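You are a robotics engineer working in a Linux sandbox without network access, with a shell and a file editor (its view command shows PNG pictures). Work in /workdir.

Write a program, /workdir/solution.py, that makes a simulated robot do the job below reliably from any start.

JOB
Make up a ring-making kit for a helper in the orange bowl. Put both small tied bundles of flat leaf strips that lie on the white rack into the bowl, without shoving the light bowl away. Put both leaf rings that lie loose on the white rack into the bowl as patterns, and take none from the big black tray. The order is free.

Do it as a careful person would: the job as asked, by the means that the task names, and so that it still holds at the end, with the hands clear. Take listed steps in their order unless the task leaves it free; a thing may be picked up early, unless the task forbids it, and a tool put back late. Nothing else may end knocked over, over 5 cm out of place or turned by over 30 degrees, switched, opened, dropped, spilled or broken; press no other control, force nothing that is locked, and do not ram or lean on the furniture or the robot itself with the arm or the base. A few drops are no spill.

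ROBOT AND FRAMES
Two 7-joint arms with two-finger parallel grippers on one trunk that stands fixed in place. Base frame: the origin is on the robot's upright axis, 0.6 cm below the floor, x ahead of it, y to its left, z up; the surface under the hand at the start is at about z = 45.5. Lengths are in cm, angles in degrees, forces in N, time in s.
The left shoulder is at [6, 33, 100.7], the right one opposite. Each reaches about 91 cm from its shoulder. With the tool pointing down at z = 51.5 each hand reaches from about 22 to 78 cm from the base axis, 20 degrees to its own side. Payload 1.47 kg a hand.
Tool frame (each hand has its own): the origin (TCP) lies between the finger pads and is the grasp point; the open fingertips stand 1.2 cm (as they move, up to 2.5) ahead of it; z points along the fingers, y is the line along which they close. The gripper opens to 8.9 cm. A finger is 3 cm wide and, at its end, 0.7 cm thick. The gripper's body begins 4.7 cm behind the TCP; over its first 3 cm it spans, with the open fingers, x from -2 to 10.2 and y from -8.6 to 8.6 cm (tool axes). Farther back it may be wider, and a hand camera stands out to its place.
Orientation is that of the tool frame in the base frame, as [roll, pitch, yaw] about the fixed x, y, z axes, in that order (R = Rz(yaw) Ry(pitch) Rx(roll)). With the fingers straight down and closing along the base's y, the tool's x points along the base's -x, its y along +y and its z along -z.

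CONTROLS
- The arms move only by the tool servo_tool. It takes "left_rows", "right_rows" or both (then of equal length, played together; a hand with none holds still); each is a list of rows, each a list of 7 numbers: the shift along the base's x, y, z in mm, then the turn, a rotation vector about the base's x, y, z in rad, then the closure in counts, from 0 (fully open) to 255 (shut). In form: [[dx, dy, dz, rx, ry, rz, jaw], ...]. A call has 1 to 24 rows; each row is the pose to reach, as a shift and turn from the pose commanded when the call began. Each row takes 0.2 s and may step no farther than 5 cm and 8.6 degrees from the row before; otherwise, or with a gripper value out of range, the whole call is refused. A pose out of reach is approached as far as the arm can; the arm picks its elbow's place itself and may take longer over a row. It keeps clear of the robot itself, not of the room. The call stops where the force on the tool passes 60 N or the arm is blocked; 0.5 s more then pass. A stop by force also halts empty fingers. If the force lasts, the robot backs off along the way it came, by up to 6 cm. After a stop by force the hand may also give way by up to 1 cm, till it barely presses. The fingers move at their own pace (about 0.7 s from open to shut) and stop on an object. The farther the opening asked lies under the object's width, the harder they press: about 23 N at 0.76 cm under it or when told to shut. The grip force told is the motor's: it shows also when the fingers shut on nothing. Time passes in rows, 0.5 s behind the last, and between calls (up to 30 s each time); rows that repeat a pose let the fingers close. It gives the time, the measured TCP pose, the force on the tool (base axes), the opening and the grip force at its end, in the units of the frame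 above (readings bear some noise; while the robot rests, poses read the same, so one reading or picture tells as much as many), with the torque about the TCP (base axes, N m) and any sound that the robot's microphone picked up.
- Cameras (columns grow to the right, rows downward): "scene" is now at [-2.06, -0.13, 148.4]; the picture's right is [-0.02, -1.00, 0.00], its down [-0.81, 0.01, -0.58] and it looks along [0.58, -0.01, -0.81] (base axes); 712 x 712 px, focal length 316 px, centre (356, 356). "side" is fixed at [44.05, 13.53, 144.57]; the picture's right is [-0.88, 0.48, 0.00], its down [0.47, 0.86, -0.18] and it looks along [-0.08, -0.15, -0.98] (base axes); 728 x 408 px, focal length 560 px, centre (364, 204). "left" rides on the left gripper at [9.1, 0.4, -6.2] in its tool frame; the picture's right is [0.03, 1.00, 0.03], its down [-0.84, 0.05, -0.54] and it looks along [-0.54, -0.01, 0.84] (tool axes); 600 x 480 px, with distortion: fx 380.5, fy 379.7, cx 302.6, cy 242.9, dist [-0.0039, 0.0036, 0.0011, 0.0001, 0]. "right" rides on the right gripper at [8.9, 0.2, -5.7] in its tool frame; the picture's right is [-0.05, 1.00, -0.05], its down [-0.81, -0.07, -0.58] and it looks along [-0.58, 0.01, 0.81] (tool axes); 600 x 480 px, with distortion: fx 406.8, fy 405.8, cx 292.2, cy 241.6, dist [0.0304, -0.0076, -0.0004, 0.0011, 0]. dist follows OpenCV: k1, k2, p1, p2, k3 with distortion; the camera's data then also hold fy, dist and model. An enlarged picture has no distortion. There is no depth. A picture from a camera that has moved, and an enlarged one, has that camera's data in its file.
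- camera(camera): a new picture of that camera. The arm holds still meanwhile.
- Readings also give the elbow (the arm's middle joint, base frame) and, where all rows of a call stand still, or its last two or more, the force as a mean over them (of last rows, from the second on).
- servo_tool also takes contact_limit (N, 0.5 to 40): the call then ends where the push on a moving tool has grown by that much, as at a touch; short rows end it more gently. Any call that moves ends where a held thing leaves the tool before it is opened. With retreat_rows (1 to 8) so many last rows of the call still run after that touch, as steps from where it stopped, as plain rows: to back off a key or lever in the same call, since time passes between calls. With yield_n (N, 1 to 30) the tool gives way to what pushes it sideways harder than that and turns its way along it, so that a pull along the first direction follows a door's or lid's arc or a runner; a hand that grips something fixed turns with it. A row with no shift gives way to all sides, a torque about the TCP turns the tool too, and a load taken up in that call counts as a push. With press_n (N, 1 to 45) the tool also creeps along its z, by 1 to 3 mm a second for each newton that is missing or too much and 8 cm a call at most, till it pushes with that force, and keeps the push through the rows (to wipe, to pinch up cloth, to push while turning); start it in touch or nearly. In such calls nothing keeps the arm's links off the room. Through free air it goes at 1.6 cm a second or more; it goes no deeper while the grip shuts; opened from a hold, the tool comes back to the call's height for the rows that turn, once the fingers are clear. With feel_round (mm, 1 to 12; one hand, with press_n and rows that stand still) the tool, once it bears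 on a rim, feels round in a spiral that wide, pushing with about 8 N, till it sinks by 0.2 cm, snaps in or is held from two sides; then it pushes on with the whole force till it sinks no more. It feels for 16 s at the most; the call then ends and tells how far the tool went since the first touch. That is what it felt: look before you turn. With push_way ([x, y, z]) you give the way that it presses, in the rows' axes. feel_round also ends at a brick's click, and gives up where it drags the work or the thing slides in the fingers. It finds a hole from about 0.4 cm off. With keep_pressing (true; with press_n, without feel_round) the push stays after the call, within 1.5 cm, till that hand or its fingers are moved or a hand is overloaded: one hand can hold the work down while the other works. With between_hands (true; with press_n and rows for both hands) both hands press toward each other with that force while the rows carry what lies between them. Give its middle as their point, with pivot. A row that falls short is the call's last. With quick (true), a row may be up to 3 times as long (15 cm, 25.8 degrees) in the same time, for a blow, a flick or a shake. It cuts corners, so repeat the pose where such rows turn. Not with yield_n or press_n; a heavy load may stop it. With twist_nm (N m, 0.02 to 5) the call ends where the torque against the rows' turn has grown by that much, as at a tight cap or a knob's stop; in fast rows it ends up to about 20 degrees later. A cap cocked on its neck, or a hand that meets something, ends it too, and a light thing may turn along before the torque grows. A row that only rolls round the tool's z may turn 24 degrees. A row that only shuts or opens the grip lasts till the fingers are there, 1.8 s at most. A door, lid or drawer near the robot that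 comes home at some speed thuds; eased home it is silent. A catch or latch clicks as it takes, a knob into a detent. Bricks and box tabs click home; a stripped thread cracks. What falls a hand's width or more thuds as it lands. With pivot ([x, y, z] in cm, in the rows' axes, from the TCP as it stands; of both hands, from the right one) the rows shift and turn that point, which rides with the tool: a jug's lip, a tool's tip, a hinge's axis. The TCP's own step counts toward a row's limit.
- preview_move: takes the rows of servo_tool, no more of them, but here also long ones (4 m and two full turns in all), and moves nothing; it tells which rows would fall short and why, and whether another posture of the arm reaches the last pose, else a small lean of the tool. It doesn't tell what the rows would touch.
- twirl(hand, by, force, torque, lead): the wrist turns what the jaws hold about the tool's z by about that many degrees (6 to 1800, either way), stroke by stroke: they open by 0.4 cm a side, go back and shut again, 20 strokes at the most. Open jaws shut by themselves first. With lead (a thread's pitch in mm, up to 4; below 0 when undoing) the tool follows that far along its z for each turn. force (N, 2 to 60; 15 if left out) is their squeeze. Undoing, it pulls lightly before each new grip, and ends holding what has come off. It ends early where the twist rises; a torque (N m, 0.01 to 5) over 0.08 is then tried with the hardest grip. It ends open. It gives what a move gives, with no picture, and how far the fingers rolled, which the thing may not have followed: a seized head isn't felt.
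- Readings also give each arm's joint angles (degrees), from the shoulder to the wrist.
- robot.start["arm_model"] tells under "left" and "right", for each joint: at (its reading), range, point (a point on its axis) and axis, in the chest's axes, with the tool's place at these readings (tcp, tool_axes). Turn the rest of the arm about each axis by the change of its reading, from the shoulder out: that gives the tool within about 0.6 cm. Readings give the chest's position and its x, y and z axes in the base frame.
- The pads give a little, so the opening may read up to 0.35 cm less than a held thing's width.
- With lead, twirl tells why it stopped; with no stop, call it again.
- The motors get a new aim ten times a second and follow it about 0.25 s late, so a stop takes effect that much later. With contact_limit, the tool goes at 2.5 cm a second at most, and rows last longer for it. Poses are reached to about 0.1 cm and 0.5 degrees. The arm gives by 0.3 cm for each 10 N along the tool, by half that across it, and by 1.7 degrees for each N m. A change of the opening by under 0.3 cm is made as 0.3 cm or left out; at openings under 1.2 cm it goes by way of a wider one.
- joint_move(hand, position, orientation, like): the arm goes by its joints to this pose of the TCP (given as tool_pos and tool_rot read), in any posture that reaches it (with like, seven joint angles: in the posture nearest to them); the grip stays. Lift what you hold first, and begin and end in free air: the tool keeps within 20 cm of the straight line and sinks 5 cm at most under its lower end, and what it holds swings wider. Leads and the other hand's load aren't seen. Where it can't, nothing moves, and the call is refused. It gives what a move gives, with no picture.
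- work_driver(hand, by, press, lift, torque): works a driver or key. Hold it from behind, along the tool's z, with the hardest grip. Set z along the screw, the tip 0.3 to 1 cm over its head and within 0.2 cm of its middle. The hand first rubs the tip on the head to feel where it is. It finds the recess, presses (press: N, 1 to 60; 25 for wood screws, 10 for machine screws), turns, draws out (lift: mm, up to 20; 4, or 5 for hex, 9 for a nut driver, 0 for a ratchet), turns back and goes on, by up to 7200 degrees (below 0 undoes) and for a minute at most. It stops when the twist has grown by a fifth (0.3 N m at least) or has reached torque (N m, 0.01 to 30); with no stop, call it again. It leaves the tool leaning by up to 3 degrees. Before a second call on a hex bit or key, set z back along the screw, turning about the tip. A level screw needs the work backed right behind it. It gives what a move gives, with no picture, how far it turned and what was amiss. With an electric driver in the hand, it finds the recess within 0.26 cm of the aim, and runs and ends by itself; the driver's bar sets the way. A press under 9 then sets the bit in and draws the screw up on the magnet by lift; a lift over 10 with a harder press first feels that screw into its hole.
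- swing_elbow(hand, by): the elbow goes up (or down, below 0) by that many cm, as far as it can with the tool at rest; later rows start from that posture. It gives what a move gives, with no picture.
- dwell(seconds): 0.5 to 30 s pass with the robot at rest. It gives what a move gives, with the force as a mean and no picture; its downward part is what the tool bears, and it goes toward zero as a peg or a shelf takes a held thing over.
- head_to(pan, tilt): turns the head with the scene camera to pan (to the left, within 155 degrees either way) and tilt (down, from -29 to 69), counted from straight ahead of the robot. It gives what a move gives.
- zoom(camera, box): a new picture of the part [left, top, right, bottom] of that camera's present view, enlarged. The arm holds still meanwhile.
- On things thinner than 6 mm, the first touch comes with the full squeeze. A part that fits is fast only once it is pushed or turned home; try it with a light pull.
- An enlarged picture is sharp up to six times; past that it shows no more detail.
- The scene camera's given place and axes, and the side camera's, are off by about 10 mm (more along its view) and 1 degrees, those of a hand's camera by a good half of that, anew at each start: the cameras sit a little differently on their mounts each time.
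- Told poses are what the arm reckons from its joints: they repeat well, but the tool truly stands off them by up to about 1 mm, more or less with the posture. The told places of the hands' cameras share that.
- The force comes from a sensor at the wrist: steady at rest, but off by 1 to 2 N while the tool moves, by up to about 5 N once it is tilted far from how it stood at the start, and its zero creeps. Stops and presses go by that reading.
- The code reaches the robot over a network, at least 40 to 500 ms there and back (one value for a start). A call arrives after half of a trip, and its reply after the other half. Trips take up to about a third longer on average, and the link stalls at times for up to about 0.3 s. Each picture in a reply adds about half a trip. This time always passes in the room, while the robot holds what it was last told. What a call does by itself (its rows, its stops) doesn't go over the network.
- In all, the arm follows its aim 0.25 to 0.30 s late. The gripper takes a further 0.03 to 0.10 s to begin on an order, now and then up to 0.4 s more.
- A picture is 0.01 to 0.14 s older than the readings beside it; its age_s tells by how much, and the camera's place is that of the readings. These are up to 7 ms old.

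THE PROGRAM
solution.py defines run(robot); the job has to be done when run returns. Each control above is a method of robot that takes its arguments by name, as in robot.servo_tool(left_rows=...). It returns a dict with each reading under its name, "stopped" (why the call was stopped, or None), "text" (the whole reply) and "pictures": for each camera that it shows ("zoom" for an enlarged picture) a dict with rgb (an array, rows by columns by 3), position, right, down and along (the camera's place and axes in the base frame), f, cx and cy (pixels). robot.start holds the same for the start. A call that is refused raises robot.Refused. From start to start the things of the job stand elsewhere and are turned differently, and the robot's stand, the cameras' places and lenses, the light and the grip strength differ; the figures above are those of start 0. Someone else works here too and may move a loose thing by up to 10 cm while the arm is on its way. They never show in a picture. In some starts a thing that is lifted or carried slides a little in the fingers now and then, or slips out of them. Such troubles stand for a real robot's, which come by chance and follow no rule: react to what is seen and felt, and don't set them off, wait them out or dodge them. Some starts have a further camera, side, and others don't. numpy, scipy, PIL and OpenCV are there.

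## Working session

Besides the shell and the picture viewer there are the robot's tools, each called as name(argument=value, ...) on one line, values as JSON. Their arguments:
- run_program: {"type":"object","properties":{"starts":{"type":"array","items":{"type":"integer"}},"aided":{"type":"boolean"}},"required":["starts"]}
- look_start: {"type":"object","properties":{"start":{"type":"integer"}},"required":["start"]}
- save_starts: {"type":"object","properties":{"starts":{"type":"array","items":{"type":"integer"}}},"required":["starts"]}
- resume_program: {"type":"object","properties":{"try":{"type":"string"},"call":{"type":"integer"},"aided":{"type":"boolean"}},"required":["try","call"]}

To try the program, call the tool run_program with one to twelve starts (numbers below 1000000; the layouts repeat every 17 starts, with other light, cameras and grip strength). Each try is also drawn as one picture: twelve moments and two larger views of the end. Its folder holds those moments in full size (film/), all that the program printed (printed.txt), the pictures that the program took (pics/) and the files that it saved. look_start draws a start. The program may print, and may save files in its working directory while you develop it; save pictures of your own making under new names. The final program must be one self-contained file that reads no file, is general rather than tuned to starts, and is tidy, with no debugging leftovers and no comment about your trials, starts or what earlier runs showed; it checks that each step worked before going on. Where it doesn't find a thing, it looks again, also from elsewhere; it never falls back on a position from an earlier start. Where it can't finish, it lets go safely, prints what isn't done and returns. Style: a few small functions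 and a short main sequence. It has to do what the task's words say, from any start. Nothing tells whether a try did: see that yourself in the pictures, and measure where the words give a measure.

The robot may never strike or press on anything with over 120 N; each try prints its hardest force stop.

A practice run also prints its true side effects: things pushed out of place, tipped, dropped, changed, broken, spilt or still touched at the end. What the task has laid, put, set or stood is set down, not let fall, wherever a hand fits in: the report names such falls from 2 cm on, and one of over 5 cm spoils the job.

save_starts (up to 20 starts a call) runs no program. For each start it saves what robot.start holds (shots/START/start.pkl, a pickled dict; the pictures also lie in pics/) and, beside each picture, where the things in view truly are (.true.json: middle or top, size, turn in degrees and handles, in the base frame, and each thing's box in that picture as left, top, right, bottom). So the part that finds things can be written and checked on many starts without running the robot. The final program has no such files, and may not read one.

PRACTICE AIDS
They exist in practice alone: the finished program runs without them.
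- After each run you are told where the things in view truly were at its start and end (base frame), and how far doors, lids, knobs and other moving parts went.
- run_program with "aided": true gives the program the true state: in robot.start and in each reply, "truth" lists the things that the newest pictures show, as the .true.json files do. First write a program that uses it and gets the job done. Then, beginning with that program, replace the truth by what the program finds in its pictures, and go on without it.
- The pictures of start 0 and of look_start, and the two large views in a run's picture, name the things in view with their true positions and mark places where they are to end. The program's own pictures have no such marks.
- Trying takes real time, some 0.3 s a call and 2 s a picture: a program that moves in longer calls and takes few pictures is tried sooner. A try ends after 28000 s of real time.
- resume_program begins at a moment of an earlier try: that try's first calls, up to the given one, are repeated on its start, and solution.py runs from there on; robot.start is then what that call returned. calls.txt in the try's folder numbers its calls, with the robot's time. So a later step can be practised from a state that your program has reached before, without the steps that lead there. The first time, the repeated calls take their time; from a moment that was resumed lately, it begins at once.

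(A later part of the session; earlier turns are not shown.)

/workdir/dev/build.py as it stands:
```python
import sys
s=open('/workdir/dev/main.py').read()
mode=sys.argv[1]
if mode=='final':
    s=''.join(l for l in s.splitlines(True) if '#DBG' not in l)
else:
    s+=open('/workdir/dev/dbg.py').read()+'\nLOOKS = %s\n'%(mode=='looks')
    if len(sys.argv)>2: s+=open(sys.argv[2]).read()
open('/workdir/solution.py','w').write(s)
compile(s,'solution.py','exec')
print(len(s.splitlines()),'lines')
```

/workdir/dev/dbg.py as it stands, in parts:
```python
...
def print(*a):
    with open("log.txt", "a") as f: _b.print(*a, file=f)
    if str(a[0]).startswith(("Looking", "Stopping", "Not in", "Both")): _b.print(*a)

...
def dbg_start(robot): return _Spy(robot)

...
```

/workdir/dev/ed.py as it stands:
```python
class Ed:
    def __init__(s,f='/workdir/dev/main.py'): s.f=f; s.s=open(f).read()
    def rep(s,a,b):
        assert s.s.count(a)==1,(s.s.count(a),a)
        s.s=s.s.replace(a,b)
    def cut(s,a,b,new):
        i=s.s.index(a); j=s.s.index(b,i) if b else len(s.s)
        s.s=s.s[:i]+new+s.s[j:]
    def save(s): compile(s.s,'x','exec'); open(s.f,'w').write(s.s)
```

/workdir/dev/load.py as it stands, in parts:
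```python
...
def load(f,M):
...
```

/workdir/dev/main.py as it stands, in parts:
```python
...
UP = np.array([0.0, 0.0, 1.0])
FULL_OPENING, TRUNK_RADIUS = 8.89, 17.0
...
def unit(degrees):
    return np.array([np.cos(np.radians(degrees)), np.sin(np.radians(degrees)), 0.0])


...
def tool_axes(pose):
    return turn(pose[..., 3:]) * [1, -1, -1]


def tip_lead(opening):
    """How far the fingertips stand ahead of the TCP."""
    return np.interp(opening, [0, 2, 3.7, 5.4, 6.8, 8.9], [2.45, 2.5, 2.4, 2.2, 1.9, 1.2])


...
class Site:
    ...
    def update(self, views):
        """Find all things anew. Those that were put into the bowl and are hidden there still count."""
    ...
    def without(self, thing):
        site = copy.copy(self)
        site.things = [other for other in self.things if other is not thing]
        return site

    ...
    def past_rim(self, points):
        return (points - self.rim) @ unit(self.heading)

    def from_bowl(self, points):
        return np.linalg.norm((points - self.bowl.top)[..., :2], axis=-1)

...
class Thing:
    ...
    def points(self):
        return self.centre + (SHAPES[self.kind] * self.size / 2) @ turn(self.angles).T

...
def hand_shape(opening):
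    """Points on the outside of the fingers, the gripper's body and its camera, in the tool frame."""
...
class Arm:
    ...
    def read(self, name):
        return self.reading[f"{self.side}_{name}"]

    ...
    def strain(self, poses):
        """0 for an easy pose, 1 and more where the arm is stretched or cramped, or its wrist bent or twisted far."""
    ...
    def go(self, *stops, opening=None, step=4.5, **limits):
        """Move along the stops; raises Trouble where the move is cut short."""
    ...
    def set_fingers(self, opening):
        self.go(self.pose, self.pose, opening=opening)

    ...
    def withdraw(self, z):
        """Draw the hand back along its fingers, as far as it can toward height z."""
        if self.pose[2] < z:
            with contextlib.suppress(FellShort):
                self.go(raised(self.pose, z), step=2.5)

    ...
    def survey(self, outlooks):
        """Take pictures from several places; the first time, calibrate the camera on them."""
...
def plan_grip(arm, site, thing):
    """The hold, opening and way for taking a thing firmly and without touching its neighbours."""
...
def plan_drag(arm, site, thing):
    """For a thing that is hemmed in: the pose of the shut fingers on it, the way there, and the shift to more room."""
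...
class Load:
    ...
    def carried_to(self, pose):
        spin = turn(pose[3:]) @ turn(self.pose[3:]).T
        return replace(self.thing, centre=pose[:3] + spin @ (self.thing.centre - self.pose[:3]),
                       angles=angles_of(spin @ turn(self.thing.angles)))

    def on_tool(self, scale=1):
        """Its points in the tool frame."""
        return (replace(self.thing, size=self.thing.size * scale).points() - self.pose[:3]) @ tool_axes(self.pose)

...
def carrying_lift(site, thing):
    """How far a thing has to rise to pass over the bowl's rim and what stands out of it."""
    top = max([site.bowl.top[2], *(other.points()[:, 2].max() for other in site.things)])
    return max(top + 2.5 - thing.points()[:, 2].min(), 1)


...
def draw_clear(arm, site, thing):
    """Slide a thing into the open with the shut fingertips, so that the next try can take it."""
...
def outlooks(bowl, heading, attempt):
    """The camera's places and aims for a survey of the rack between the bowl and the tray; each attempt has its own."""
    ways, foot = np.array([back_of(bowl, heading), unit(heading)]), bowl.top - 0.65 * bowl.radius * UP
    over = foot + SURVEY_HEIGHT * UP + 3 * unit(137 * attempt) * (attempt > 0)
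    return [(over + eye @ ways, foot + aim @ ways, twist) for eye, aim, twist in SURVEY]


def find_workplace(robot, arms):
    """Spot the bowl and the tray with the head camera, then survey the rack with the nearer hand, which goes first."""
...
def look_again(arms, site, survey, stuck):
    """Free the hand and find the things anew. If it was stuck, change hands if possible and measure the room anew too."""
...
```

run_program(starts=[49,135], aided=true)

```text
start 49: the program ran to its end; ended at 304 s after 179 calls; force stops 0; side effects: none; picture: runs/069_start49/film.png
truly, at the start (base frame, cm): fresh strip bundle middle [36.8, -14.4, 46.1], turned -16.0 degrees; orange bowl middle [40.3, 7.0, 47.9], turned -80.0 degrees; fresh strip bundle middle [37.0, -6.4, 46.1], turned 1.0 degrees; leaf ring middle [52.9, -15.5, 46.6], turned -93.0 degrees; leaf ring middle [67.3, -18.3, 46.6], turned -96.0 degrees; leaf ring middle [39.9, -35.2, 53.6], turned -1.0 degrees; leaf ring middle [45.6, -30.4, 52.2], turned 166.0 degrees; leaf ring middle [37.4, -42.2, 54.5], turned -167.0 degrees; leaf ring middle [45.2, -42.4, 52.6], turned 163.0 degrees; leaf ring middle [40.5, -30.3, 51.2], turned 59.0 degrees; leaf strip middle [66.8, 8.0, 56.4], turned -127.0 degrees; leaf ring middle [49.0, -33.5, 50.4], turned 35.0 degrees; leaf ring middle [43.3, -32.9, 50.1], turned 16.0 degrees; leaf ring middle [53.0, -43.4, 53.0], turned -13.0 degrees; leaf strip middle [70.2, 7.7, 56.8], turned -75.0 degrees; leaf strip middle [71.1, 14.9, 56.6], turned -90.0 degrees
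truly, at the end (base frame, cm): fresh strip bundle middle [36.0, -15.8, 46.1], turned -16.0 degrees; orange bowl middle [40.3, 7.0, 47.9], turned -80.0 degrees; fresh strip bundle middle [37.0, -6.4, 46.1], turned 1.0 degrees; leaf ring middle [52.9, -15.5, 46.6], turned -93.0 degrees; leaf ring middle [67.3, -18.3, 46.6], turned -96.0 degrees; leaf ring middle [36.0, -27.1, 49.1], turned 109.0 degrees; leaf ring middle [32.3, -26.7, 48.6], turned 50.0 degrees; leaf ring middle [42.3, -27.1, 49.1], turned -124.0 degrees; leaf ring middle [40.5, -30.3, 51.2], turned 59.0 degrees; leaf ring middle [27.1, -27.7, 49.1], turned 178.0 degrees; leaf ring middle [33.3, -31.5, 50.6], turned -157.0 degrees; leaf ring middle [38.6, -29.9, 46.9], turned -6.0 degrees; leaf ring middle [34.3, -30.2, 47.0], turned -106.0 degrees; leaf ring middle [45.6, -30.4, 52.2], turned 166.0 degrees; leaf ring middle [46.9, -28.3, 48.9], turned -142.0 degrees; leaf ring middle [29.5, -29.7, 46.8], turned -12.0 degrees
level 3.5 0 0 open 2.5 step 0.25 F0 3.4 STOP row 5   F 3.3 moved 0.5
level 3.5 0 0 open 2.5 step 0.25 F0 3.1 STOP row 7   F 3.7 moved 0.9
level 3.5 0.7 0 open 2.5 step 0.25 F0 3.3 F 2.5 moved 3.0
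level 3.5 0.7 0 open 2.5 step 0.25 F0 2.8 F 4.3 moved 2.6
level 3.5 1.4 0 open 2.5 step 0.25 F0 3.4 F 2.4 moved 0.8
level 3.5 1.4 0 open 2.5 step 0.25 F0 3.4 STOP row 13  F 4.0 moved 2.5
level 3.5 0 30 open 2.5 step 0.25 F0 4.3 STOP row 6   F 2.9 moved 0.8
level 3.5 0 30 open 2.5 step 0.25 F0 3.2 F 4.2 moved 2.7
level 3.5 1.4 25 open 2.5 step 0.25 F0 2.9 F 3.2 moved 3.0
level 3.5 1.4 25 open 2.5 step 0.25 F0 2.9 STOP row 4   F 2.9 moved 0.2
level 3 0 0 open 0 step 0.25 F0 2.3 F 1.7 moved 2.3
level 3 0 0 open 0 step 0.25 F0 3.0 F 3.4 moved 3.1
level 3 0.7 0 open 0 step 0.25 F0 2.6 STOP row 12  F 1.0 moved 1.6
level 3 0.7 0 open 0 step 0.25 F0 2.5 F 1.6 moved 2.3
level 3 1.4 0 open 0 step 0.25 F0 2.6 F 2.9 moved 3.2
level 3 1.4 0 open 0 step 0.25 F0 2.6 STOP row 9   F 2.6 moved 1.0
level 3 0 30 open 0 step 0.25 F0 2.3 F 3.9 moved 2.4
level 3 0 30 open 0 step 0.25 F0 3.7 STOP row 8   F 2.7 moved 1.3
level 3 1.4 25 open 0 step 0.25 F0 3.1 STOP row 13  F 1.2 moved 1.5
level 3 1.4 25 open 0 step 0.25 F0 2.6 STOP row 6   F 1.2 moved 0.6

start 135: the program ran to its end; ended at 285 s after 179 calls; force stops 2, the hardest at 60 N; side effects: none; picture: runs/069_start135/film.png
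truly, at the start (base frame, cm): fresh strip bundle middle [34.7, -10.9, 45.8], turned -5.0 degrees; orange bowl middle [35.3, 12.7, 47.6], turned -101.0 degrees; fresh strip bundle middle [47.3, -5.5, 45.8], turned 4.0 degrees; leaf ring middle [51.2, -13.5, 46.2], turned -110.0 degrees; leaf ring middle [65.0, -10.5, 46.3], turned -91.0 degrees; leaf ring middle [39.6, -29.9, 53.3], turned 4.0 degrees; leaf ring middle [37.8, -37.0, 54.2], turned -162.0 degrees; leaf ring middle [45.5, -36.5, 52.3], turned 168.0 degrees; leaf ring middle [44.8, -24.6, 51.9], turned 172.0 degrees; leaf strip middle [65.5, 15.5, 56.1], turned -70.0 degrees; leaf ring middle [39.7, -24.9, 50.9], turned 65.0 degrees; leaf ring middle [36.8, -32.5, 50.8], turned -147.0 degrees; leaf ring middle [53.4, -36.7, 52.7], turned -7.0 degrees; leaf ring middle [42.7, -27.3, 49.8], turned 21.0 degrees; leaf ring middle [41.6, -33.2, 49.9], turned 9.0 degrees; leaf ring middle [48.4, -27.3, 50.1], turned 41.0 degrees
truly, at the end (base frame, cm): fresh strip bundle middle [35.3, -12.7, 45.8], turned 4.0 degrees; orange bowl middle [35.3, 12.7, 47.6], turned -101.0 degrees; fresh strip bundle middle [47.3, -5.2, 45.8], turned 2.0 degrees; leaf ring middle [51.2, -13.5, 46.2], turned -110.0 degrees; leaf ring middle [65.0, -10.5, 46.3], turned -91.0 degrees; leaf ring middle [35.0, -22.3, 48.8], turned 114.0 degrees; leaf ring middle [31.2, -22.3, 48.3], turned 55.0 degrees; leaf ring middle [41.2, -21.7, 48.9], turned -119.0 degrees; leaf ring middle [39.7, -25.0, 50.9], turned 65.0 degrees; leaf ring middle [26.3, -23.7, 48.8], turned -177.0 degrees; leaf ring middle [44.8, -24.6, 51.9], turned 172.0 degrees; leaf ring middle [45.9, -22.5, 48.6], turned -137.0 degrees; leaf ring middle [37.8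, -24.8, 46.6], turned 0.0 degrees; leaf ring middle [32.7, -26.9, 50.3], turned -152.0 degrees; leaf ring middle [33.6, -25.5, 46.7], turned -101.0 degrees; leaf ring middle [28.8, -25.5, 46.6], turned -6.0 degrees
level 3.5 0 0 open 2.5 step 0.25 F0 1.9 F 3.9 moved 2.9
level 3.5 0 0 open 2.5 step 0.25 F0 3.7 STOP row 8  HARD F 0.5 moved 0.9
level 3.5 0.7 0 open 2.5 step 0.25 F0 3.0 F 4.2 moved 2.8
level 3.5 0.7 0 open 2.5 step 0.25 F0 3.1 F 3.2 moved 3.4
level 3.5 1.4 0 open 2.5 step 0.25 F0 3.2 F 3.6 moved 2.5
level 3.5 1.4 0 open 2.5 step 0.25 F0 6.5 STOP row 12  F 3.9 moved 2.1
level 3.5 0 30 open 2.5 step 0.25 F0 4.2 F 3.8 moved 2.1
level 3.5 0 30 open 2.5 step 0.25 F0 3.9 F 3.3 moved 2.7
level 3.5 1.4 25 open 2.5 step 0.25 F0 4.3 F 4.5 moved 2.7
level 3.5 1.4 25 open 2.5 step 0.25 F0 3.5 STOP row 11  F 3.8 moved 1.9
level 3 0 0 open 0 step 0.25 F0 3.0 F 4.0 moved 3.0
level 3 0 0 open 0 step 0.25 F0 1.8 F 1.9 moved 2.4
level 3 0.7 0 open 0 step 0.25 F0 0.9 STOP row 5  HARD F 0.6 moved 0.3
level 3 0.7 0 open 0 step 0.25 F0 0.8 F 3.8 moved 2.5
level 3 1.4 0 open 0 step 0.25 F0 0.9 F 0.6 moved 0.1
level 3 1.4 0 open 0 step 0.25 F0 0.8 F 0.6 moved 0.0
level 3 0 30 open 0 step 0.25 F0 2.9 F 3.3 moved 2.8
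level 3 0 30 open 0 step 0.25 F0 1.8 STOP row 13  F 2.7 moved 2.1
level 3 1.4 25 open 0 step 0.25 F0 3.2 F 5.6 moved 2.5
level 3 1.4 25 open 0 step 0.25 F0 0.9 F 0.8 moved 0.1
```

```bash
cd /workdir; cat > dev/exp_dragring.py <<'EOF'


def run(robot):
    arms = [Arm(robot, "left"), Arm(robot, "right")]
    site = find_workplace(robot, arms); arm = arms[0]
    thing = min((t for t in site.things if t.kind == "ring"), key=lambda t: site.from_bowl(t.centre))
    def truth(near):
        t = robot.camera(camera=arm.side)["truth"]
        return min((u for u in t if u["name"] == "leaf ring"), key=lambda u: np.linalg.norm(u["centre"] - near))
    c = thing.centre.copy(); across = unit(site.heading)
    h0 = min((site.heading, site.heading + 180), key=lambda h: arm.strain(np.r_[c + 4 * UP, h, 0, 0]))
    arm.go(np.r_[c + 16 * UP, h0, 0, 0.], opening=FULL_OPENING); u = truth(c); arm.set_fingers(0)
    for method, push, offset, step in TRIALS:
        c = np.array(u["centre"]); d = across if site.past_rim(c) < -8.5 else -across
        pose = np.r_[np.r_[c[:2], u["foot_top_z"][1] + 2.75] + offset * d, h0, 0, 0]
        s = [method, push, offset]
        arm.go(pose + [0, 0, 2, 0, 0, 0]); z0 = pose[2]
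        try:
            arm.go(pose, contact_limit=4); arm.go(*6 * [pose], press_n=push)
            s += ["F0", arm.read("wrist_force")[2], "down %.1f" % (z0 - arm.pose[2])]
            goal = arm.pose + np.r_[3.5 * d, 0, 0, 0]
            if method == "press": arm.go(goal, step=step, press_n=push)
            else: arm.go(goal, step=step, contact_limit=25)
        except Trouble as t: s += ["STOP", str(t)[11:17], "HARD" * ("passed" in str(t))]
        s += ["F", arm.read("wrist_force")[2], "down %.1f" % (z0 - arm.pose[2])]
        arm.go(np.r_[arm.pose[:2], c[2] + 12, arm.pose[3:]], step=2.5)
        u = truth(c + 2 * d)
        _b.print(*s, "moved %.1f" % ((u["centre"] - c) @ d), "tilt", u["tilt"], "dz %.1f" % (u["centre"][2] - c[2]))

TRIALS = [(m, p, o, st) for o in (1.4, 0.7, 0) for m, p, st in (("press", 2, 0.5), ("press", 2, 0.5), ("level", 2, 0.3), ("level", 2, 0.3))]
EOF
python3 dev/build.py dbg dev/exp_dragring.py
```

```text
1296 lines
```

run_program(starts=[49,135,39], aided=true)

```text
start 49: the program ran to its end; ended at 201 s after 111 calls; force stops 0; side effects: none; picture: runs/070_start49/film.png
truly, at the start (base frame, cm): fresh strip bundle middle [36.8, -14.4, 46.1], turned -16.0 degrees; orange bowl middle [40.3, 7.0, 47.9], turned -80.0 degrees; fresh strip bundle middle [37.0, -6.4, 46.1], turned 1.0 degrees; leaf ring middle [52.9, -15.5, 46.6], turned -93.0 degrees; leaf ring middle [67.3, -18.3, 46.6], turned -96.0 degrees; leaf ring middle [39.9, -35.2, 53.6], turned -1.0 degrees; leaf ring middle [45.6, -30.4, 52.2], turned 166.0 degrees; leaf ring middle [37.4, -42.2, 54.5], turned -167.0 degrees; leaf ring middle [45.2, -42.4, 52.6], turned 163.0 degrees; leaf ring middle [40.5, -30.3, 51.2], turned 59.0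 degrees; leaf strip middle [66.8, 8.0, 56.4], turned -127.0 degrees; leaf ring middle [49.0, -33.5, 50.4], turned 35.0 degrees; leaf ring middle [43.3, -32.9, 50.1], turned 16.0 degrees; leaf ring middle [53.0, -43.4, 53.0], turned -13.0 degrees; leaf strip middle [70.2, 7.7, 56.8], turned -75.0 degrees; leaf strip middle [71.1, 14.9, 56.6], turned -90.0 degrees
truly, at the end (base frame, cm): fresh strip bundle middle [36.8, -14.4, 46.1], turned -16.0 degrees; orange bowl middle [40.3, 7.0, 47.9], turned -80.0 degrees; fresh strip bundle middle [37.0, -6.4, 46.1], turned 1.0 degrees; leaf ring middle [52.5, -11.5, 46.7], turned -15.0 degrees; leaf ring middle [67.3, -18.3, 46.6], turned -94.0 degrees; leaf ring middle [53.4, -28.6, 49.9], turned 83.0 degrees; leaf ring middle [46.9, -28.3, 48.9], turned -142.0 degrees; rib offcut middle [61.0, -20.9, 44.9], turned 8.0 degrees; leaf strip middle [62.4, -18.8, 44.9], turned -24.0 degrees; leaf ring middle [45.6, -30.4, 52.2], turned 166.0 degrees; leaf strip middle [57.5, -4.3, 45.0], turned -5.0 degrees; leaf ring middle [42.3, -27.1, 49.2], turned -125.0 degrees; leaf ring middle [49.8, -30.2, 46.8], turned -10.0 degrees; leaf strip middle [64.7, -8.1, 45.3], turned -36.0 degrees; leaf ring middle [54.2, -31.2, 46.8], turned -10.0 degrees; leaf ring middle [49.0, -33.5, 50.4], turned 35.0 degrees
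press 2 1.4 F0 0.0 down 0.5 F -0.1 down 1.0 moved -0.8 tilt 3 dz 0.0
press 2 1.4 F0 0.1 down 0.5 F 0.2 down 1.1 moved -1.0 tilt 0 dz -0.1
level 2 1.4 F0 0.4 down 0.4 F 0.4 down 0.5 moved 0.8 tilt 0 dz 0.0
level 2 1.4 F0 1.0 down 0.5 F 0.4 down 0.5 moved 1.0 tilt 0 dz 0.0
press 2 0.7 F0 0.7 down 0.4 F 0.0 down 0.9 moved -0.1 tilt 0 dz 0.0
press 2 0.7 F0 0.0 down 0.4 F 0.1 down 0.9 moved 4.2 tilt 90 dz 0.2
level 2 0.7 F0 -0.1 down 0.5 F -0.3 down 0.5 moved 0.0 tilt 90 dz 0.0
level 2 0.7 F0 0.2 down 0.4 F 0.3 down 0.4 moved 0.0 tilt 90 dz 0.0
press 2 0 F0 0.0 down 0.5 F 1.1 down 1.1 moved 0.0 tilt 90 dz 0.0
press 2 0 F0 -0.2 down 0.5 F 0.8 down 1.2 moved 0.2 tilt 90 dz 0.0
level 2 0 F0 0.2 down 0.4 F -0.1 down 0.5 moved 0.0 tilt 90 dz 0.0
level 2 0 F0 0.3 down 0.4 F 0.2 down 0.4 moved 0.0 tilt 90 dz 0.0

start 135: the program ran to its end; ended at 182 s after 111 calls; force stops 0; side effects: none; picture: runs/070_start135/film.png
truly, at the start (base frame, cm): fresh strip bundle middle [34.7, -10.9, 45.8], turned -5.0 degrees; orange bowl middle [35.3, 12.7, 47.6], turned -101.0 degrees; fresh strip bundle middle [47.3, -5.5, 45.8], turned 4.0 degrees; leaf ring middle [51.2, -13.5, 46.2], turned -110.0 degrees; leaf ring middle [65.0, -10.5, 46.3], turned -91.0 degrees; leaf ring middle [39.6, -29.9, 53.3], turned 4.0 degrees; leaf ring middle [37.8, -37.0, 54.2], turned -162.0 degrees; leaf ring middle [45.5, -36.5, 52.3], turned 168.0 degrees; leaf ring middle [44.8, -24.6, 51.9], turned 172.0 degrees; leaf strip middle [65.5, 15.5, 56.1], turned -70.0 degrees; leaf ring middle [39.7, -24.9, 50.9], turned 65.0 degrees; leaf ring middle [36.8, -32.5, 50.8], turned -147.0 degrees; leaf ring middle [53.4, -36.7, 52.7], turned -7.0 degrees; leaf ring middle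 [42.7, -27.3, 49.8], turned 21.0 degrees; leaf ring middle [41.6, -33.2, 49.9], turned 9.0 degrees; leaf ring middle [48.4, -27.3, 50.1], turned 41.0 degrees
truly, at the end (base frame, cm): fresh strip bundle middle [34.7, -10.9, 45.8], turned -5.0 degrees; orange bowl middle [35.3, 12.7, 47.6], turned -101.0 degrees; fresh strip bundle middle [47.2, -4.5, 45.8], turned 10.0 degrees; leaf ring middle [50.8, -8.7, 46.3], turned -105.0 degrees; leaf ring middle [65.0, -10.5, 46.3], turned -90.0 degrees; leaf ring middle [52.3, -22.0, 49.6], turned 89.0 degrees; leaf ring middle [45.9, -22.4, 48.6], turned -137.0 degrees; leaf ring middle [44.8, -24.6, 51.9], turned 172.0 degrees; rib offcut middle [59.0, -12.5, 44.6], turned 50.0 degrees; leaf ring middle [41.2, -21.7, 48.9], turned -119.0 degrees; leaf strip middle [60.3, -11.0, 44.6], turned -24.0 degrees; leaf ring middle [48.9, -24.0, 46.5], turned -4.0 degrees; leaf ring middle [53.3, -24.6, 46.5], turned -5.0 degrees; leaf ring middle [48.4, -27.3, 50.1], turned 41.0 degrees; leaf ring middle [58.6, -23.0, 46.6], turned 172.0 degrees; leaf ring middle [53.2, -28.1, 50.2], turned -158.0 degrees
press 2 1.4 F0 5.8 down 0.3 F 0.7 down 0.6 moved 0.8 tilt 0 dz 0.0
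press 2 1.4 F0 0.8 down 0.3 F 0.6 down 0.5 moved 0.8 tilt 0 dz 0.0
level 2 1.4 F0 1.4 down 0.3 F 0.6 down 0.4 moved 0.6 tilt 0 dz 0.0
level 2 1.4 F0 0.5 down 0.3 F 0.5 down 0.4 moved 0.5 tilt 0 dz 0.0
press 2 0.7 F0 2.8 down 0.3 F 0.7 down 0.6 moved 0.1 tilt 0 dz 0.0
press 2 0.7 F0 0.7 down 0.4 F 0.6 down 0.7 moved 0.0 tilt 0 dz 0.0
level 2 0.7 F0 0.5 down 0.3 F 1.0 down 0.4 moved 0.8 tilt 0 dz 0.0
level 2 0.7 F0 1.4 down 0.3 F 0.6 down 0.4 moved 0.8 tilt 3 dz 0.1
press 2 0 F0 0.3 down 0.5 F 0.4 down 0.8 moved 0.6 tilt 3 dz 0.0
press 2 0 F0 0.4 down 0.3 F 1.1 down 0.8 moved 0.2 tilt 3 dz 0.0
level 2 0 F0 0.6 down 0.4 F 0.2 down 0.3 moved 0.0 tilt 3 dz 0.0
level 2 0 F0 0.4 down 0.4 F 0.5 down 0.4 moved 0.0 tilt 3 dz 0.0

start 39: the program ran to its end; ended at 226 s after 111 calls; force stops 0; side effects: none; picture: runs/070_start39/film.png
truly, at the start (base frame, cm): fresh strip bundle middle [36.6, -8.7, 39.2], turned -5.0 degrees; orange bowl middle [36.2, 13.0, 40.9], turned -80.0 degrees; fresh strip bundle middle [35.9, -0.5, 39.2], turned 176.0 degrees; leaf ring middle [48.3, -5.8, 39.5], turned -81.0 degrees; leaf ring middle [62.9, -6.0, 39.6], turned -92.0 degrees; leaf ring middle [40.6, -23.6, 45.7], turned 5.0 degrees; leaf ring middle [39.2, -29.9, 46.5], turned -161.0 degrees; leaf ring middle [45.1, -18.8, 44.5], turned 173.0 degrees; leaf ring middle [29.9, -24.3, 46.3], turned -140.0 degrees; leaf ring middle [40.7, -19.3, 43.6], turned 66.0 degrees; leaf ring middle [45.9, -29.3, 44.8], turned 169.0 degrees; leaf ring middle [38.2, -25.9, 43.6], turned -146.0 degrees; leaf strip middle [59.7, 16.4, 48.5], turned -121.0 degrees; leaf ring middle [43.4, -21.3, 42.7], turned 22.0 degrees; leaf ring middle [38.8, -22.5, 42.5], turned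 31.0 degrees; leaf ring middle [34.6, -21.0, 43.1], turned -151.0 degrees
truly, at the end (base frame, cm): fresh strip bundle middle [36.6, -8.7, 39.2], turned -5.0 degrees; orange bowl middle [36.2, 13.0, 40.9], turned -80.0 degrees; fresh strip bundle middle [35.9, -0.5, 39.2], turned 176.0 degrees; leaf ring middle [48.6, -2.6, 39.7], turned 1.0 degrees; leaf ring middle [62.9, -6.0, 39.6], turned -92.0 degrees; leaf ring middle [51.7, -16.5, 42.5], turned 90.0 degrees; leaf ring middle [46.0, -17.0, 41.6], turned -136.0 degrees; leaf ring middle [45.1, -18.8, 44.5], turned 173.0 degrees; leaf ring middle [42.0, -16.4, 41.8], turned -118.0 degrees; leaf strip middle [58.3, -7.1, 38.1], turned -20.0 degrees; rib offcut middle [58.1, -8.8, 38.1], turned 29.0 degrees; leaf strip middle [51.9, 3.6, 38.4], turned 11.0 degrees; leaf ring middle [48.7, -18.3, 39.8], turned -3.0 degrees; leaf ring middle [40.7, -19.3, 43.6], turned 66.0 degrees; leaf ring middle [48.4, -21.2, 43.0], turned 42.0 degrees; leaf ring middle [52.6, -18.7, 39.8], turned -4.0 degrees
press 2 1.4 F0 1.2 down 0.4 F -0.1 down 1.0 moved 3.2 tilt 90 dz 0.2
press 2 1.4 F0 0.1 down 0.5 F 0.3 down 1.2 moved 0.0 tilt 90 dz 0.0
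level 2 1.4 F0 0.5 down 0.5 F -0.1 down 0.5 moved 0.0 tilt 90 dz 0.0
level 2 1.4 F0 -0.2 down 0.4 F 0.1 down 0.5 moved 0.0 tilt 90 dz 0.0
press 2 0.7 F0 0.3 down 0.4 F 0.4 down 1.0 moved 0.0 tilt 90 dz 0.0
press 2 0.7 F0 0.1 down 0.5 F 0.0 down 1.2 moved 0.0 tilt 90 dz 0.0
level 2 0.7 F0 0.3 down 0.5 F -0.2 down 0.5 moved 0.0 tilt 90 dz 0.0
level 2 0.7 F0 0.0 down 0.5 F 0.0 down 0.5 moved 0.0 tilt 90 dz 0.0
press 2 0 F0 0.0 down 0.5 F 0.7 down 1.2 moved 0.0 tilt 90 dz 0.0
press 2 0 F0 -0.2 down 0.5 F 0.0 down 1.1 moved 0.0 tilt 90 dz 0.0
level 2 0 F0 -0.4 down 0.5 F 0.3 down 0.5 moved 0.0 tilt 90 dz 0.0
level 2 0 F0 0.1 down 0.5 F 0.1 down 0.5 moved 0.0 tilt 90 dz 0.0
```

```bash
cd /workdir/dev; diff main.py main_v10.py && python3 - <<'EOF'
from ed import Ed
e=Ed()
e.rep('''HARDEST_GRIP, SLIDING_PUSH = {"ring": 10, "bundle": 60}, {"ring": 2, "bundle": 5}  # in N
''','''HARDEST_GRIP = {"ring": 10, "bundle": 60}  # in N
SLIDING_OPENING, SLIDING_PUSH = {"ring": 0, "bundle": 2.5}, {"ring": 2, "bundle": 4}  # in cm and in N
''')
e.rep('''the pose of the shut fingers on it, the way there''','''the pose of the fingertips on it, the way there''')
e.rep('''    shift = shifts[np.argmax(gains)]
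    over = thing.centre + (thing.size[2] / 2 + tip_lead(0) + 0.3) * UP
''','''    shift, opening = shifts[np.argmax(gains)], SLIDING_OPENING[thing.kind]
    over = thing.centre + (thing.size[2] / 2 + tip_lead(opening) + 0.3) * UP
''')
e.rep('''np.r_[step, 0, 0, 0], hand_shape(0))''','''np.r_[step, 0, 0, 0], hand_shape(opening))''')
e.rep('''    """Slide a thing into the open with the shut fingertips, so that the next try can take it."""
    pose, stops, shift = plan_drag(arm, site.without(thing), thing)
''','''    """Slide a thing into the open with the fingertips, so that the next try can take it.
    They follow a ring as it gives, but keep their height on a stiff bundle."""
    pose, stops, shift = plan_drag(arm, site.without(thing), thing)
    press = {"press_n": SLIDING_PUSH[thing.kind]}
''')
e.rep('''    arm.set_fingers(0)
    arm.go(pose, contact_limit=4)
    arm.go(*6 * [pose], press_n=SLIDING_PUSH[thing.kind])
    arm.go(arm.pose + np.r_[shift, 0, 0, 0], step=0.5, press_n=SLIDING_PUSH[thing.kind])
''','''    arm.set_fingers(SLIDING_OPENING[thing.kind])
    arm.go(pose, contact_limit=4)
    arm.go(*6 * [pose], **press)
    arm.go(arm.pose + np.r_[shift, 0, 0, 0], step=0.5, **(press if thing.kind == "ring" else {"contact_limit": 25}))
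''')
e.rep('''    def shape(self):
''','''    def points_at(self, pose, scale=1):
        return pose[:3] + self.on_tool(scale) @ tool_axes(pose).T

    def shape(self):
''')
e.rep('''def carrying_lift(site, thing):
    """How far a thing has to rise to pass over the bowl's rim and what stands out of it."""''','''def carrying_lift(site, points):
    """How far a thing's points have to rise to pass over the bowl's rim and what stands out of it."""''')
e.rep("    return max(top + 2.5 - thing.points()[:, 2].min(), 1)","    return max(top + 2.5 - points[:, 2].min(), 1)")
e.rep("carrying_lift(site, load.carried_to(pose))","carrying_lift(site, load.points_at(pose))")
e.rep("carrying_lift(site, slot) for","carrying_lift(site, slot.points()) for")
e.rep("    wall = arm.pose[:3] + load.on_tool([0.95, 0.95, 0.5]) @ tool_axes(arm.pose).T\n","    wall = load.points_at(arm.pose, [0.95, 0.95, 0.5])\n")
e.save()
EOF
cat > exp_jam.py <<'EOF'


def run(robot):
    robot = dbg_start(robot)
    arms = [Arm(robot, "left"), Arm(robot, "right")]
    site = find_workplace(robot, arms); arm = arms[0]
    thing = max((t for t in site.things if t.kind == "bundle"), key=lambda t: site.past_rim(t.centre))
    d = unit(site.heading)
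    a = np.r_[(thing.centre - 4.3 * d)[:2], site.floor + 3.2]
    b = a + d * (-site.past_rim(a) - 4.9)
    h = min((site.heading, site.heading + 180), key=lambda h: arm.strain(np.r_[b, h, 0, 0]))
    arm.go(np.r_[a + 14 * UP, h, 0, 0], opening=2.5)
    with contextlib.suppress(Trouble):
        arm.go(np.r_[a, h, 0, 0], contact_limit=4); arm.go(np.r_[b + 0.7 * UP, h, 0, 0], step=0.4, contact_limit=5)
    arm.withdraw(site.floor + 24); arm.set_fingers(FULL_OPENING)
    site.update(arm.survey(outlooks(site.bowl, site.heading, 0)))
    _b.print([(t.kind, site.past_rim(t.centre).round(1)) for t in site.things])
    site.things = [t for t in site.things if t.kind == "bundle"]
    for _ in range(5):
        thing = max((t for t in site.things if t.kind == "bundle"), key=lambda t: site.past_rim(t.centre))
        try:
            plan_grip(arm, site.without(thing), thing); _b.print("can be gripped"); return
        except OutOfReach: pass
        try: draw_clear(arm, site, thing)
        except Trouble as t: _b.print(str(t)[:90])
        look_again(arms, site, outlooks(site.bowl, site.heading, 0), False)
        _b.print([(t.kind, site.past_rim(t.centre).round(1)) for t in site.things if t.kind == "bundle"])
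EOF
cd ..; python3 dev/build.py dbg dev/exp_jam.py
```

```text
1299 lines
```

run_program(starts=[135,49,39,17], aided=true)

```text
start 135: the program ran to its end; ended at 262 s after 163 calls; force stops 0; side effects: none; picture: runs/071_start135/film.png
truly, at the start (base frame, cm): fresh strip bundle middle [34.7, -10.9, 45.8], turned -5.0 degrees; orange bowl middle [35.3, 12.7, 47.6], turned -101.0 degrees; fresh strip bundle middle [47.3, -5.5, 45.8], turned 4.0 degrees; leaf ring middle [51.2, -13.5, 46.2], turned -110.0 degrees; leaf ring middle [65.0, -10.5, 46.3], turned -91.0 degrees; leaf ring middle [39.6, -29.9, 53.3], turned 4.0 degrees; leaf ring middle [37.8, -37.0, 54.2], turned -162.0 degrees; leaf ring middle [45.5, -36.5, 52.3], turned 168.0 degrees; leaf ring middle [44.8, -24.6, 51.9], turned 172.0 degrees; leaf strip middle [65.5, 15.5, 56.1], turned -70.0 degrees; leaf ring middle [39.7, -24.9, 50.9], turned 65.0 degrees; leaf ring middle [36.8, -32.5, 50.8], turned -147.0 degrees; leaf ring middle [53.4, -36.7, 52.7], turned -7.0 degrees; leaf ring middle [42.7, -27.3, 49.8], turned 21.0 degrees; leaf ring middle [41.6, -33.2, 49.9], turned 9.0 degrees; leaf ring middle [48.4, -27.3, 50.1], turned 41.0 degrees
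truly, at the end (base frame, cm): fresh strip bundle middle [35.8, -12.3, 45.8], turned 0.0 degrees; orange bowl middle [35.3, 12.7, 47.6], turned -101.0 degrees; fresh strip bundle middle [47.3, -5.5, 45.8], turned 4.0 degrees; leaf ring middle [51.2, -13.5, 46.2], turned -110.0 degrees; leaf ring middle [65.0, -10.5, 46.3], turned -91.0 degrees; leaf ring middle [65.8, -30.9, 53.1], turned 83.0 degrees; leaf ring middle [53.2, -28.1, 50.2], turned -158.0 degrees; leaf ring middle [53.4, -36.7, 52.7], turned -7.0 degrees; leaf ring middle [52.3, -22.0, 49.6], turned 89.0 degrees; leaf ring middle [57.5, -33.3, 50.5], turned -124.0 degrees; leaf ring middle [44.8, -24.6, 51.9], turned 172.0 degrees; leaf ring middle [52.2, -32.6, 50.4], turned 120.0 degrees; leaf ring middle [48.4, -27.3, 50.1], turned 41.0 degrees; leaf ring middle [64.5, -28.6, 50.0], turned -121.0 degrees; leaf ring middle [67.3, -25.8, 50.4], turned 53.0 degrees; leaf ring middle [60.4, -29.5, 48.6], turned -157.0 degrees
[('ring', np.float64(-7.6)), ('ring', np.float64(-3.9)), ('bundle', np.float64(-1.6)), ('bundle', np.float64(-11.8))]
the bundle had to be drawn into the open
[('bundle', np.float64(-3.1)), ('bundle', np.float64(-11.8))]
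the bundle had to be drawn into the open
[('bundle', np.float64(-4.3)), ('bundle', np.float64(-11.8))]
can be gripped

start 49: the program ran to its end; ended at 494 s after 289 calls; force stops 0; side effects: none; picture: runs/071_start49/film.png
truly, at the start (base frame, cm): fresh strip bundle middle [36.8, -14.4, 46.1], turned -16.0 degrees; orange bowl middle [40.3, 7.0, 47.9], turned -80.0 degrees; fresh strip bundle middle [37.0, -6.4, 46.1], turned 1.0 degrees; leaf ring middle [52.9, -15.5, 46.6], turned -93.0 degrees; leaf ring middle [67.3, -18.3, 46.6], turned -96.0 degrees; leaf ring middle [39.9, -35.2, 53.6], turned -1.0 degrees; leaf ring middle [45.6, -30.4, 52.2], turned 166.0 degrees; leaf ring middle [37.4, -42.2, 54.5], turned -167.0 degrees; leaf ring middle [45.2, -42.4, 52.6], turned 163.0 degrees; leaf ring middle [40.5, -30.3, 51.2], turned 59.0 degrees; leaf strip middle [66.8, 8.0, 56.4], turned -127.0 degrees; leaf ring middle [49.0, -33.5, 50.4], turned 35.0 degrees; leaf ring middle [43.3, -32.9, 50.1], turned 16.0 degrees; leaf ring middle [53.0, -43.4, 53.0], turned -13.0 degrees; leaf strip middle [70.2, 7.7, 56.8], turned -75.0 degrees; leaf strip middle [71.1, 14.9, 56.6], turned -90.0 degrees
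truly, at the end (base frame, cm): fresh strip bundle middle [36.0, -19.9, 46.1], turned -8.0 degrees; orange bowl middle [40.3, 7.0, 47.9], turned -80.0 degrees; fresh strip bundle middle [37.0, -6.4, 46.1], turned 1.0 degrees; leaf ring middle [52.9, -15.5, 46.6], turned -93.0 degrees; leaf ring middle [67.3, -18.3, 46.6], turned -96.0 degrees; leaf ring middle [66.1, -38.8, 53.4], turned 78.0 degrees; leaf ring middle [53.7, -34.7, 50.5], turned -163.0 degrees; leaf ring middle [53.0, -43.4, 53.0], turned -13.0 degrees; leaf ring middle [57.5, -40.4, 50.8], turned -130.0 degrees; leaf ring middle [53.4, -28.6, 49.9], turned 83.0 degrees; leaf ring middle [52.3, -39.2, 50.7], turned 115.0 degrees; leaf ring middle [45.6, -30.4, 52.2], turned 166.0 degrees; leaf ring middle [49.0, -33.5, 50.4], turned 35.0 degrees; leaf ring middle [65.0, -36.4, 50.2], turned -126.0 degrees; leaf ring middle [68.1, -33.8, 50.7], turned 48.0 degrees; leaf ring middle [60.8, -36.8, 48.8], turned -163.0 degrees
[('ring', np.float64(-8.3)), ('ring', np.float64(-7.4)), ('bundle', np.float64(-1.5)), ('bundle', np.float64(-15.1))]
stopped in row 3 (right hand): the force on the tool changed by as much as was asked; the 
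[('bundle', np.float64(-1.5)), ('bundle', np.float64(-15.1))]
stopped in row 3 (right hand): the force on the tool changed by as much as was asked; the 
[('bundle', np.float64(-1.5)), ('bundle', np.float64(-15.1))]
stopped in row 3 (right hand): the force on the tool changed by as much as was asked; the 
[('bundle', np.float64(-1.5)), ('bundle', np.float64(-15.1))]
stopped in row 3 (right hand): the force on the tool changed by as much as was asked; the 
[('bundle', np.float64(-1.5)), ('bundle', np.float64(-15.1))]
stopped in row 3 (right hand): the force on the tool changed by as much as was asked; the 
[('bundle', np.float64(-1.5)), ('bundle', np.float64(-15.1))]

start 39: the program ran to its end; ended at 249 s after 120 calls; force stops 0; side effects: none; picture: runs/071_start39/film.png
truly, at the start (base frame, cm): fresh strip bundle middle [36.6, -8.7, 39.2], turned -5.0 degrees; orange bowl middle [36.2, 13.0, 40.9], turned -80.0 degrees; fresh strip bundle middle [35.9, -0.5, 39.2], turned 176.0 degrees; leaf ring middle [48.3, -5.8, 39.5], turned -81.0 degrees; leaf ring middle [62.9, -6.0, 39.6], turned -92.0 degrees; leaf ring middle [40.6, -23.6, 45.7], turned 5.0 degrees; leaf ring middle [39.2, -29.9, 46.5], turned -161.0 degrees; leaf ring middle [45.1, -18.8, 44.5], turned 173.0 degrees; leaf ring middle [29.9, -24.3, 46.3], turned -140.0 degrees; leaf ring middle [40.7, -19.3, 43.6], turned 66.0 degrees; leaf ring middle [45.9, -29.3, 44.8], turned 169.0 degrees; leaf ring middle [38.2, -25.9, 43.6], turned -146.0 degrees; leaf strip middle [59.7, 16.4, 48.5], turned -121.0 degrees; leaf ring middle [43.4, -21.3, 42.7], turned 22.0 degrees; leaf ring middle [38.8, -22.5, 42.5], turned 31.0 degrees; leaf ring middle [34.6, -21.0, 43.1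], turned -151.0 degrees
truly, at the end (base frame, cm): fresh strip bundle middle [37.5, -8.1, 39.2], turned -1.0 degrees; orange bowl middle [36.2, 13.0, 40.9], turned -80.0 degrees; fresh strip bundle middle [35.9, -0.5, 39.2], turned 176.0 degrees; leaf ring middle [48.3, -5.8, 39.5], turned -81.0 degrees; leaf ring middle [62.9, -6.0, 39.6], turned -92.0 degrees; leaf ring middle [63.6, -24.1, 45.6], turned 84.0 degrees; leaf ring middle [52.8, -29.3, 45.2], turned -6.0 degrees; leaf ring middle [58.3, -34.3, 45.8], turned -11.0 degrees; leaf ring middle [56.4, -26.3, 43.3], turned -123.0 degrees; leaf ring middle [62.6, -26.2, 43.2], turned 79.0 degrees; leaf ring middle [62.5, -22.1, 42.8], turned -120.0 degrees; leaf ring middle [52.6, -21.8, 43.0], turned -157.0 degrees; leaf ring middle [51.8, -25.8, 43.1], turned 121.0 degrees; leaf ring middle [64.9, -19.6, 43.2], turned 54.0 degrees; leaf ring middle [58.9, -22.9, 41.6], turned -157.0 degrees; leaf ring middle [66.7, -26.8, 43.2], turned -135.0 degrees
[('ring', np.float64(-6.6)), ('ring', np.float64(-6.7)), ('bundle', np.float64(-1.7)), ('bundle', np.float64(-11.6))]
the bundle had to be drawn into the open
[('bundle', np.float64(-4.2)), ('bundle', np.float64(-11.6))]
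can be gripped

start 17: the program ran to its end; ended at 371 s after 264 calls; force stops 0; side effects: none; picture: runs/071_start17/film.png
truly, at the start (base frame, cm): fresh strip bundle middle [37.6, -5.1, 46.9], turned 9.0 degrees; orange bowl middle [38.2, 19.8, 48.8], turned -86.0 degrees; fresh strip bundle middle [36.8, 4.2, 46.9], turned -178.0 degrees; leaf ring middle [52.4, -2.6, 47.2], turned -81.0 degrees; leaf ring middle [68.7, -2.6, 47.4], turned -90.0 degrees; leaf ring middle [43.3, -22.6, 54.4], turned 5.0 degrees; leaf ring middle [41.7, -29.9, 55.3], turned -161.0 degrees; leaf ring middle [48.5, -17.2, 53.0], turned 173.0 degrees; leaf ring middle [43.3, -17.7, 52.0], turned 66.0 degrees; leaf ring middle [49.4, -29.3, 53.4], turned 169.0 degrees; leaf ring middle [40.5, -25.4, 51.9], turned -146.0 degrees; leaf ring middle [46.5, -20.0, 50.9], turned 22.0 degrees; leaf ring middle [45.4, -26.0, 51.0], turned 9.0 degrees; leaf ring middle [41.1, -21.4, 50.7], turned 31.0 degrees; leaf ring middle [52.2, -19.9, 51.2], turned 42.0 degrees; leaf ring middle [30.9, -23.5, 55.1], turned -140.0 degrees
truly, at the end (base frame, cm): fresh strip bundle middle [37.5, -7.7, 46.9], turned 2.0 degrees; orange bowl middle [38.2, 19.8, 48.8], turned -86.0 degrees; fresh strip bundle middle [36.8, 4.2, 46.9], turned -178.0 degrees; leaf ring middle [52.4, -2.6, 47.2], turned -81.0 degrees; leaf ring middle [68.7, -2.6, 47.4], turned -90.0 degrees; leaf ring middle [56.1, -14.5, 50.6], turned 90.0 degrees; leaf ring middle [69.9, -23.2, 54.3], turned 84.0 degrees; leaf ring middle [48.5, -17.2, 53.0], turned 173.0 degrees; leaf ring middle [67.8, -15.2, 49.7], turned 26.0 degrees; leaf ring middle [57.1, -20.6, 51.3], turned -157.0 degrees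; leaf ring middle [71.3, -18.1, 51.5], turned 54.0 degrees; leaf ring middle [52.2, -19.9, 51.2], turned 42.0 degrees; leaf ring middle [68.6, -21.0, 51.0], turned -120.0 degrees; leaf ring middle [62.5, -15.4, 47.6], turned 173.0 degrees; leaf ring middle [73.9, -15.0, 50.0], turned -48.0 degrees; leaf ring middle [49.6, -15.0, 49.7], turned -136.0 degrees
[('ring', np.float64(-7.2)), ('ring', np.float64(-8.2)), ('bundle', np.float64(-1.3)), ('bundle', np.float64(-13.1))]
no clear way for this hand
[('bundle', np.float64(-1.3)), ('bundle', np.float64(-13.1))]
no clear way for this hand
[('bundle', np.float64(-1.3)), ('bundle', np.float64(-13.1))]
no clear way for this hand
[('bundle', np.float64(-1.4)), ('bundle', np.float64(-13.1))]
no clear way for this hand
[('bundle', np.float64(-1.3)), ('bundle', np.float64(-13.1))]
no clear way for this hand
[('bundle', np.float64(-1.3)), ('bundle', np.float64(-13.1))]
```

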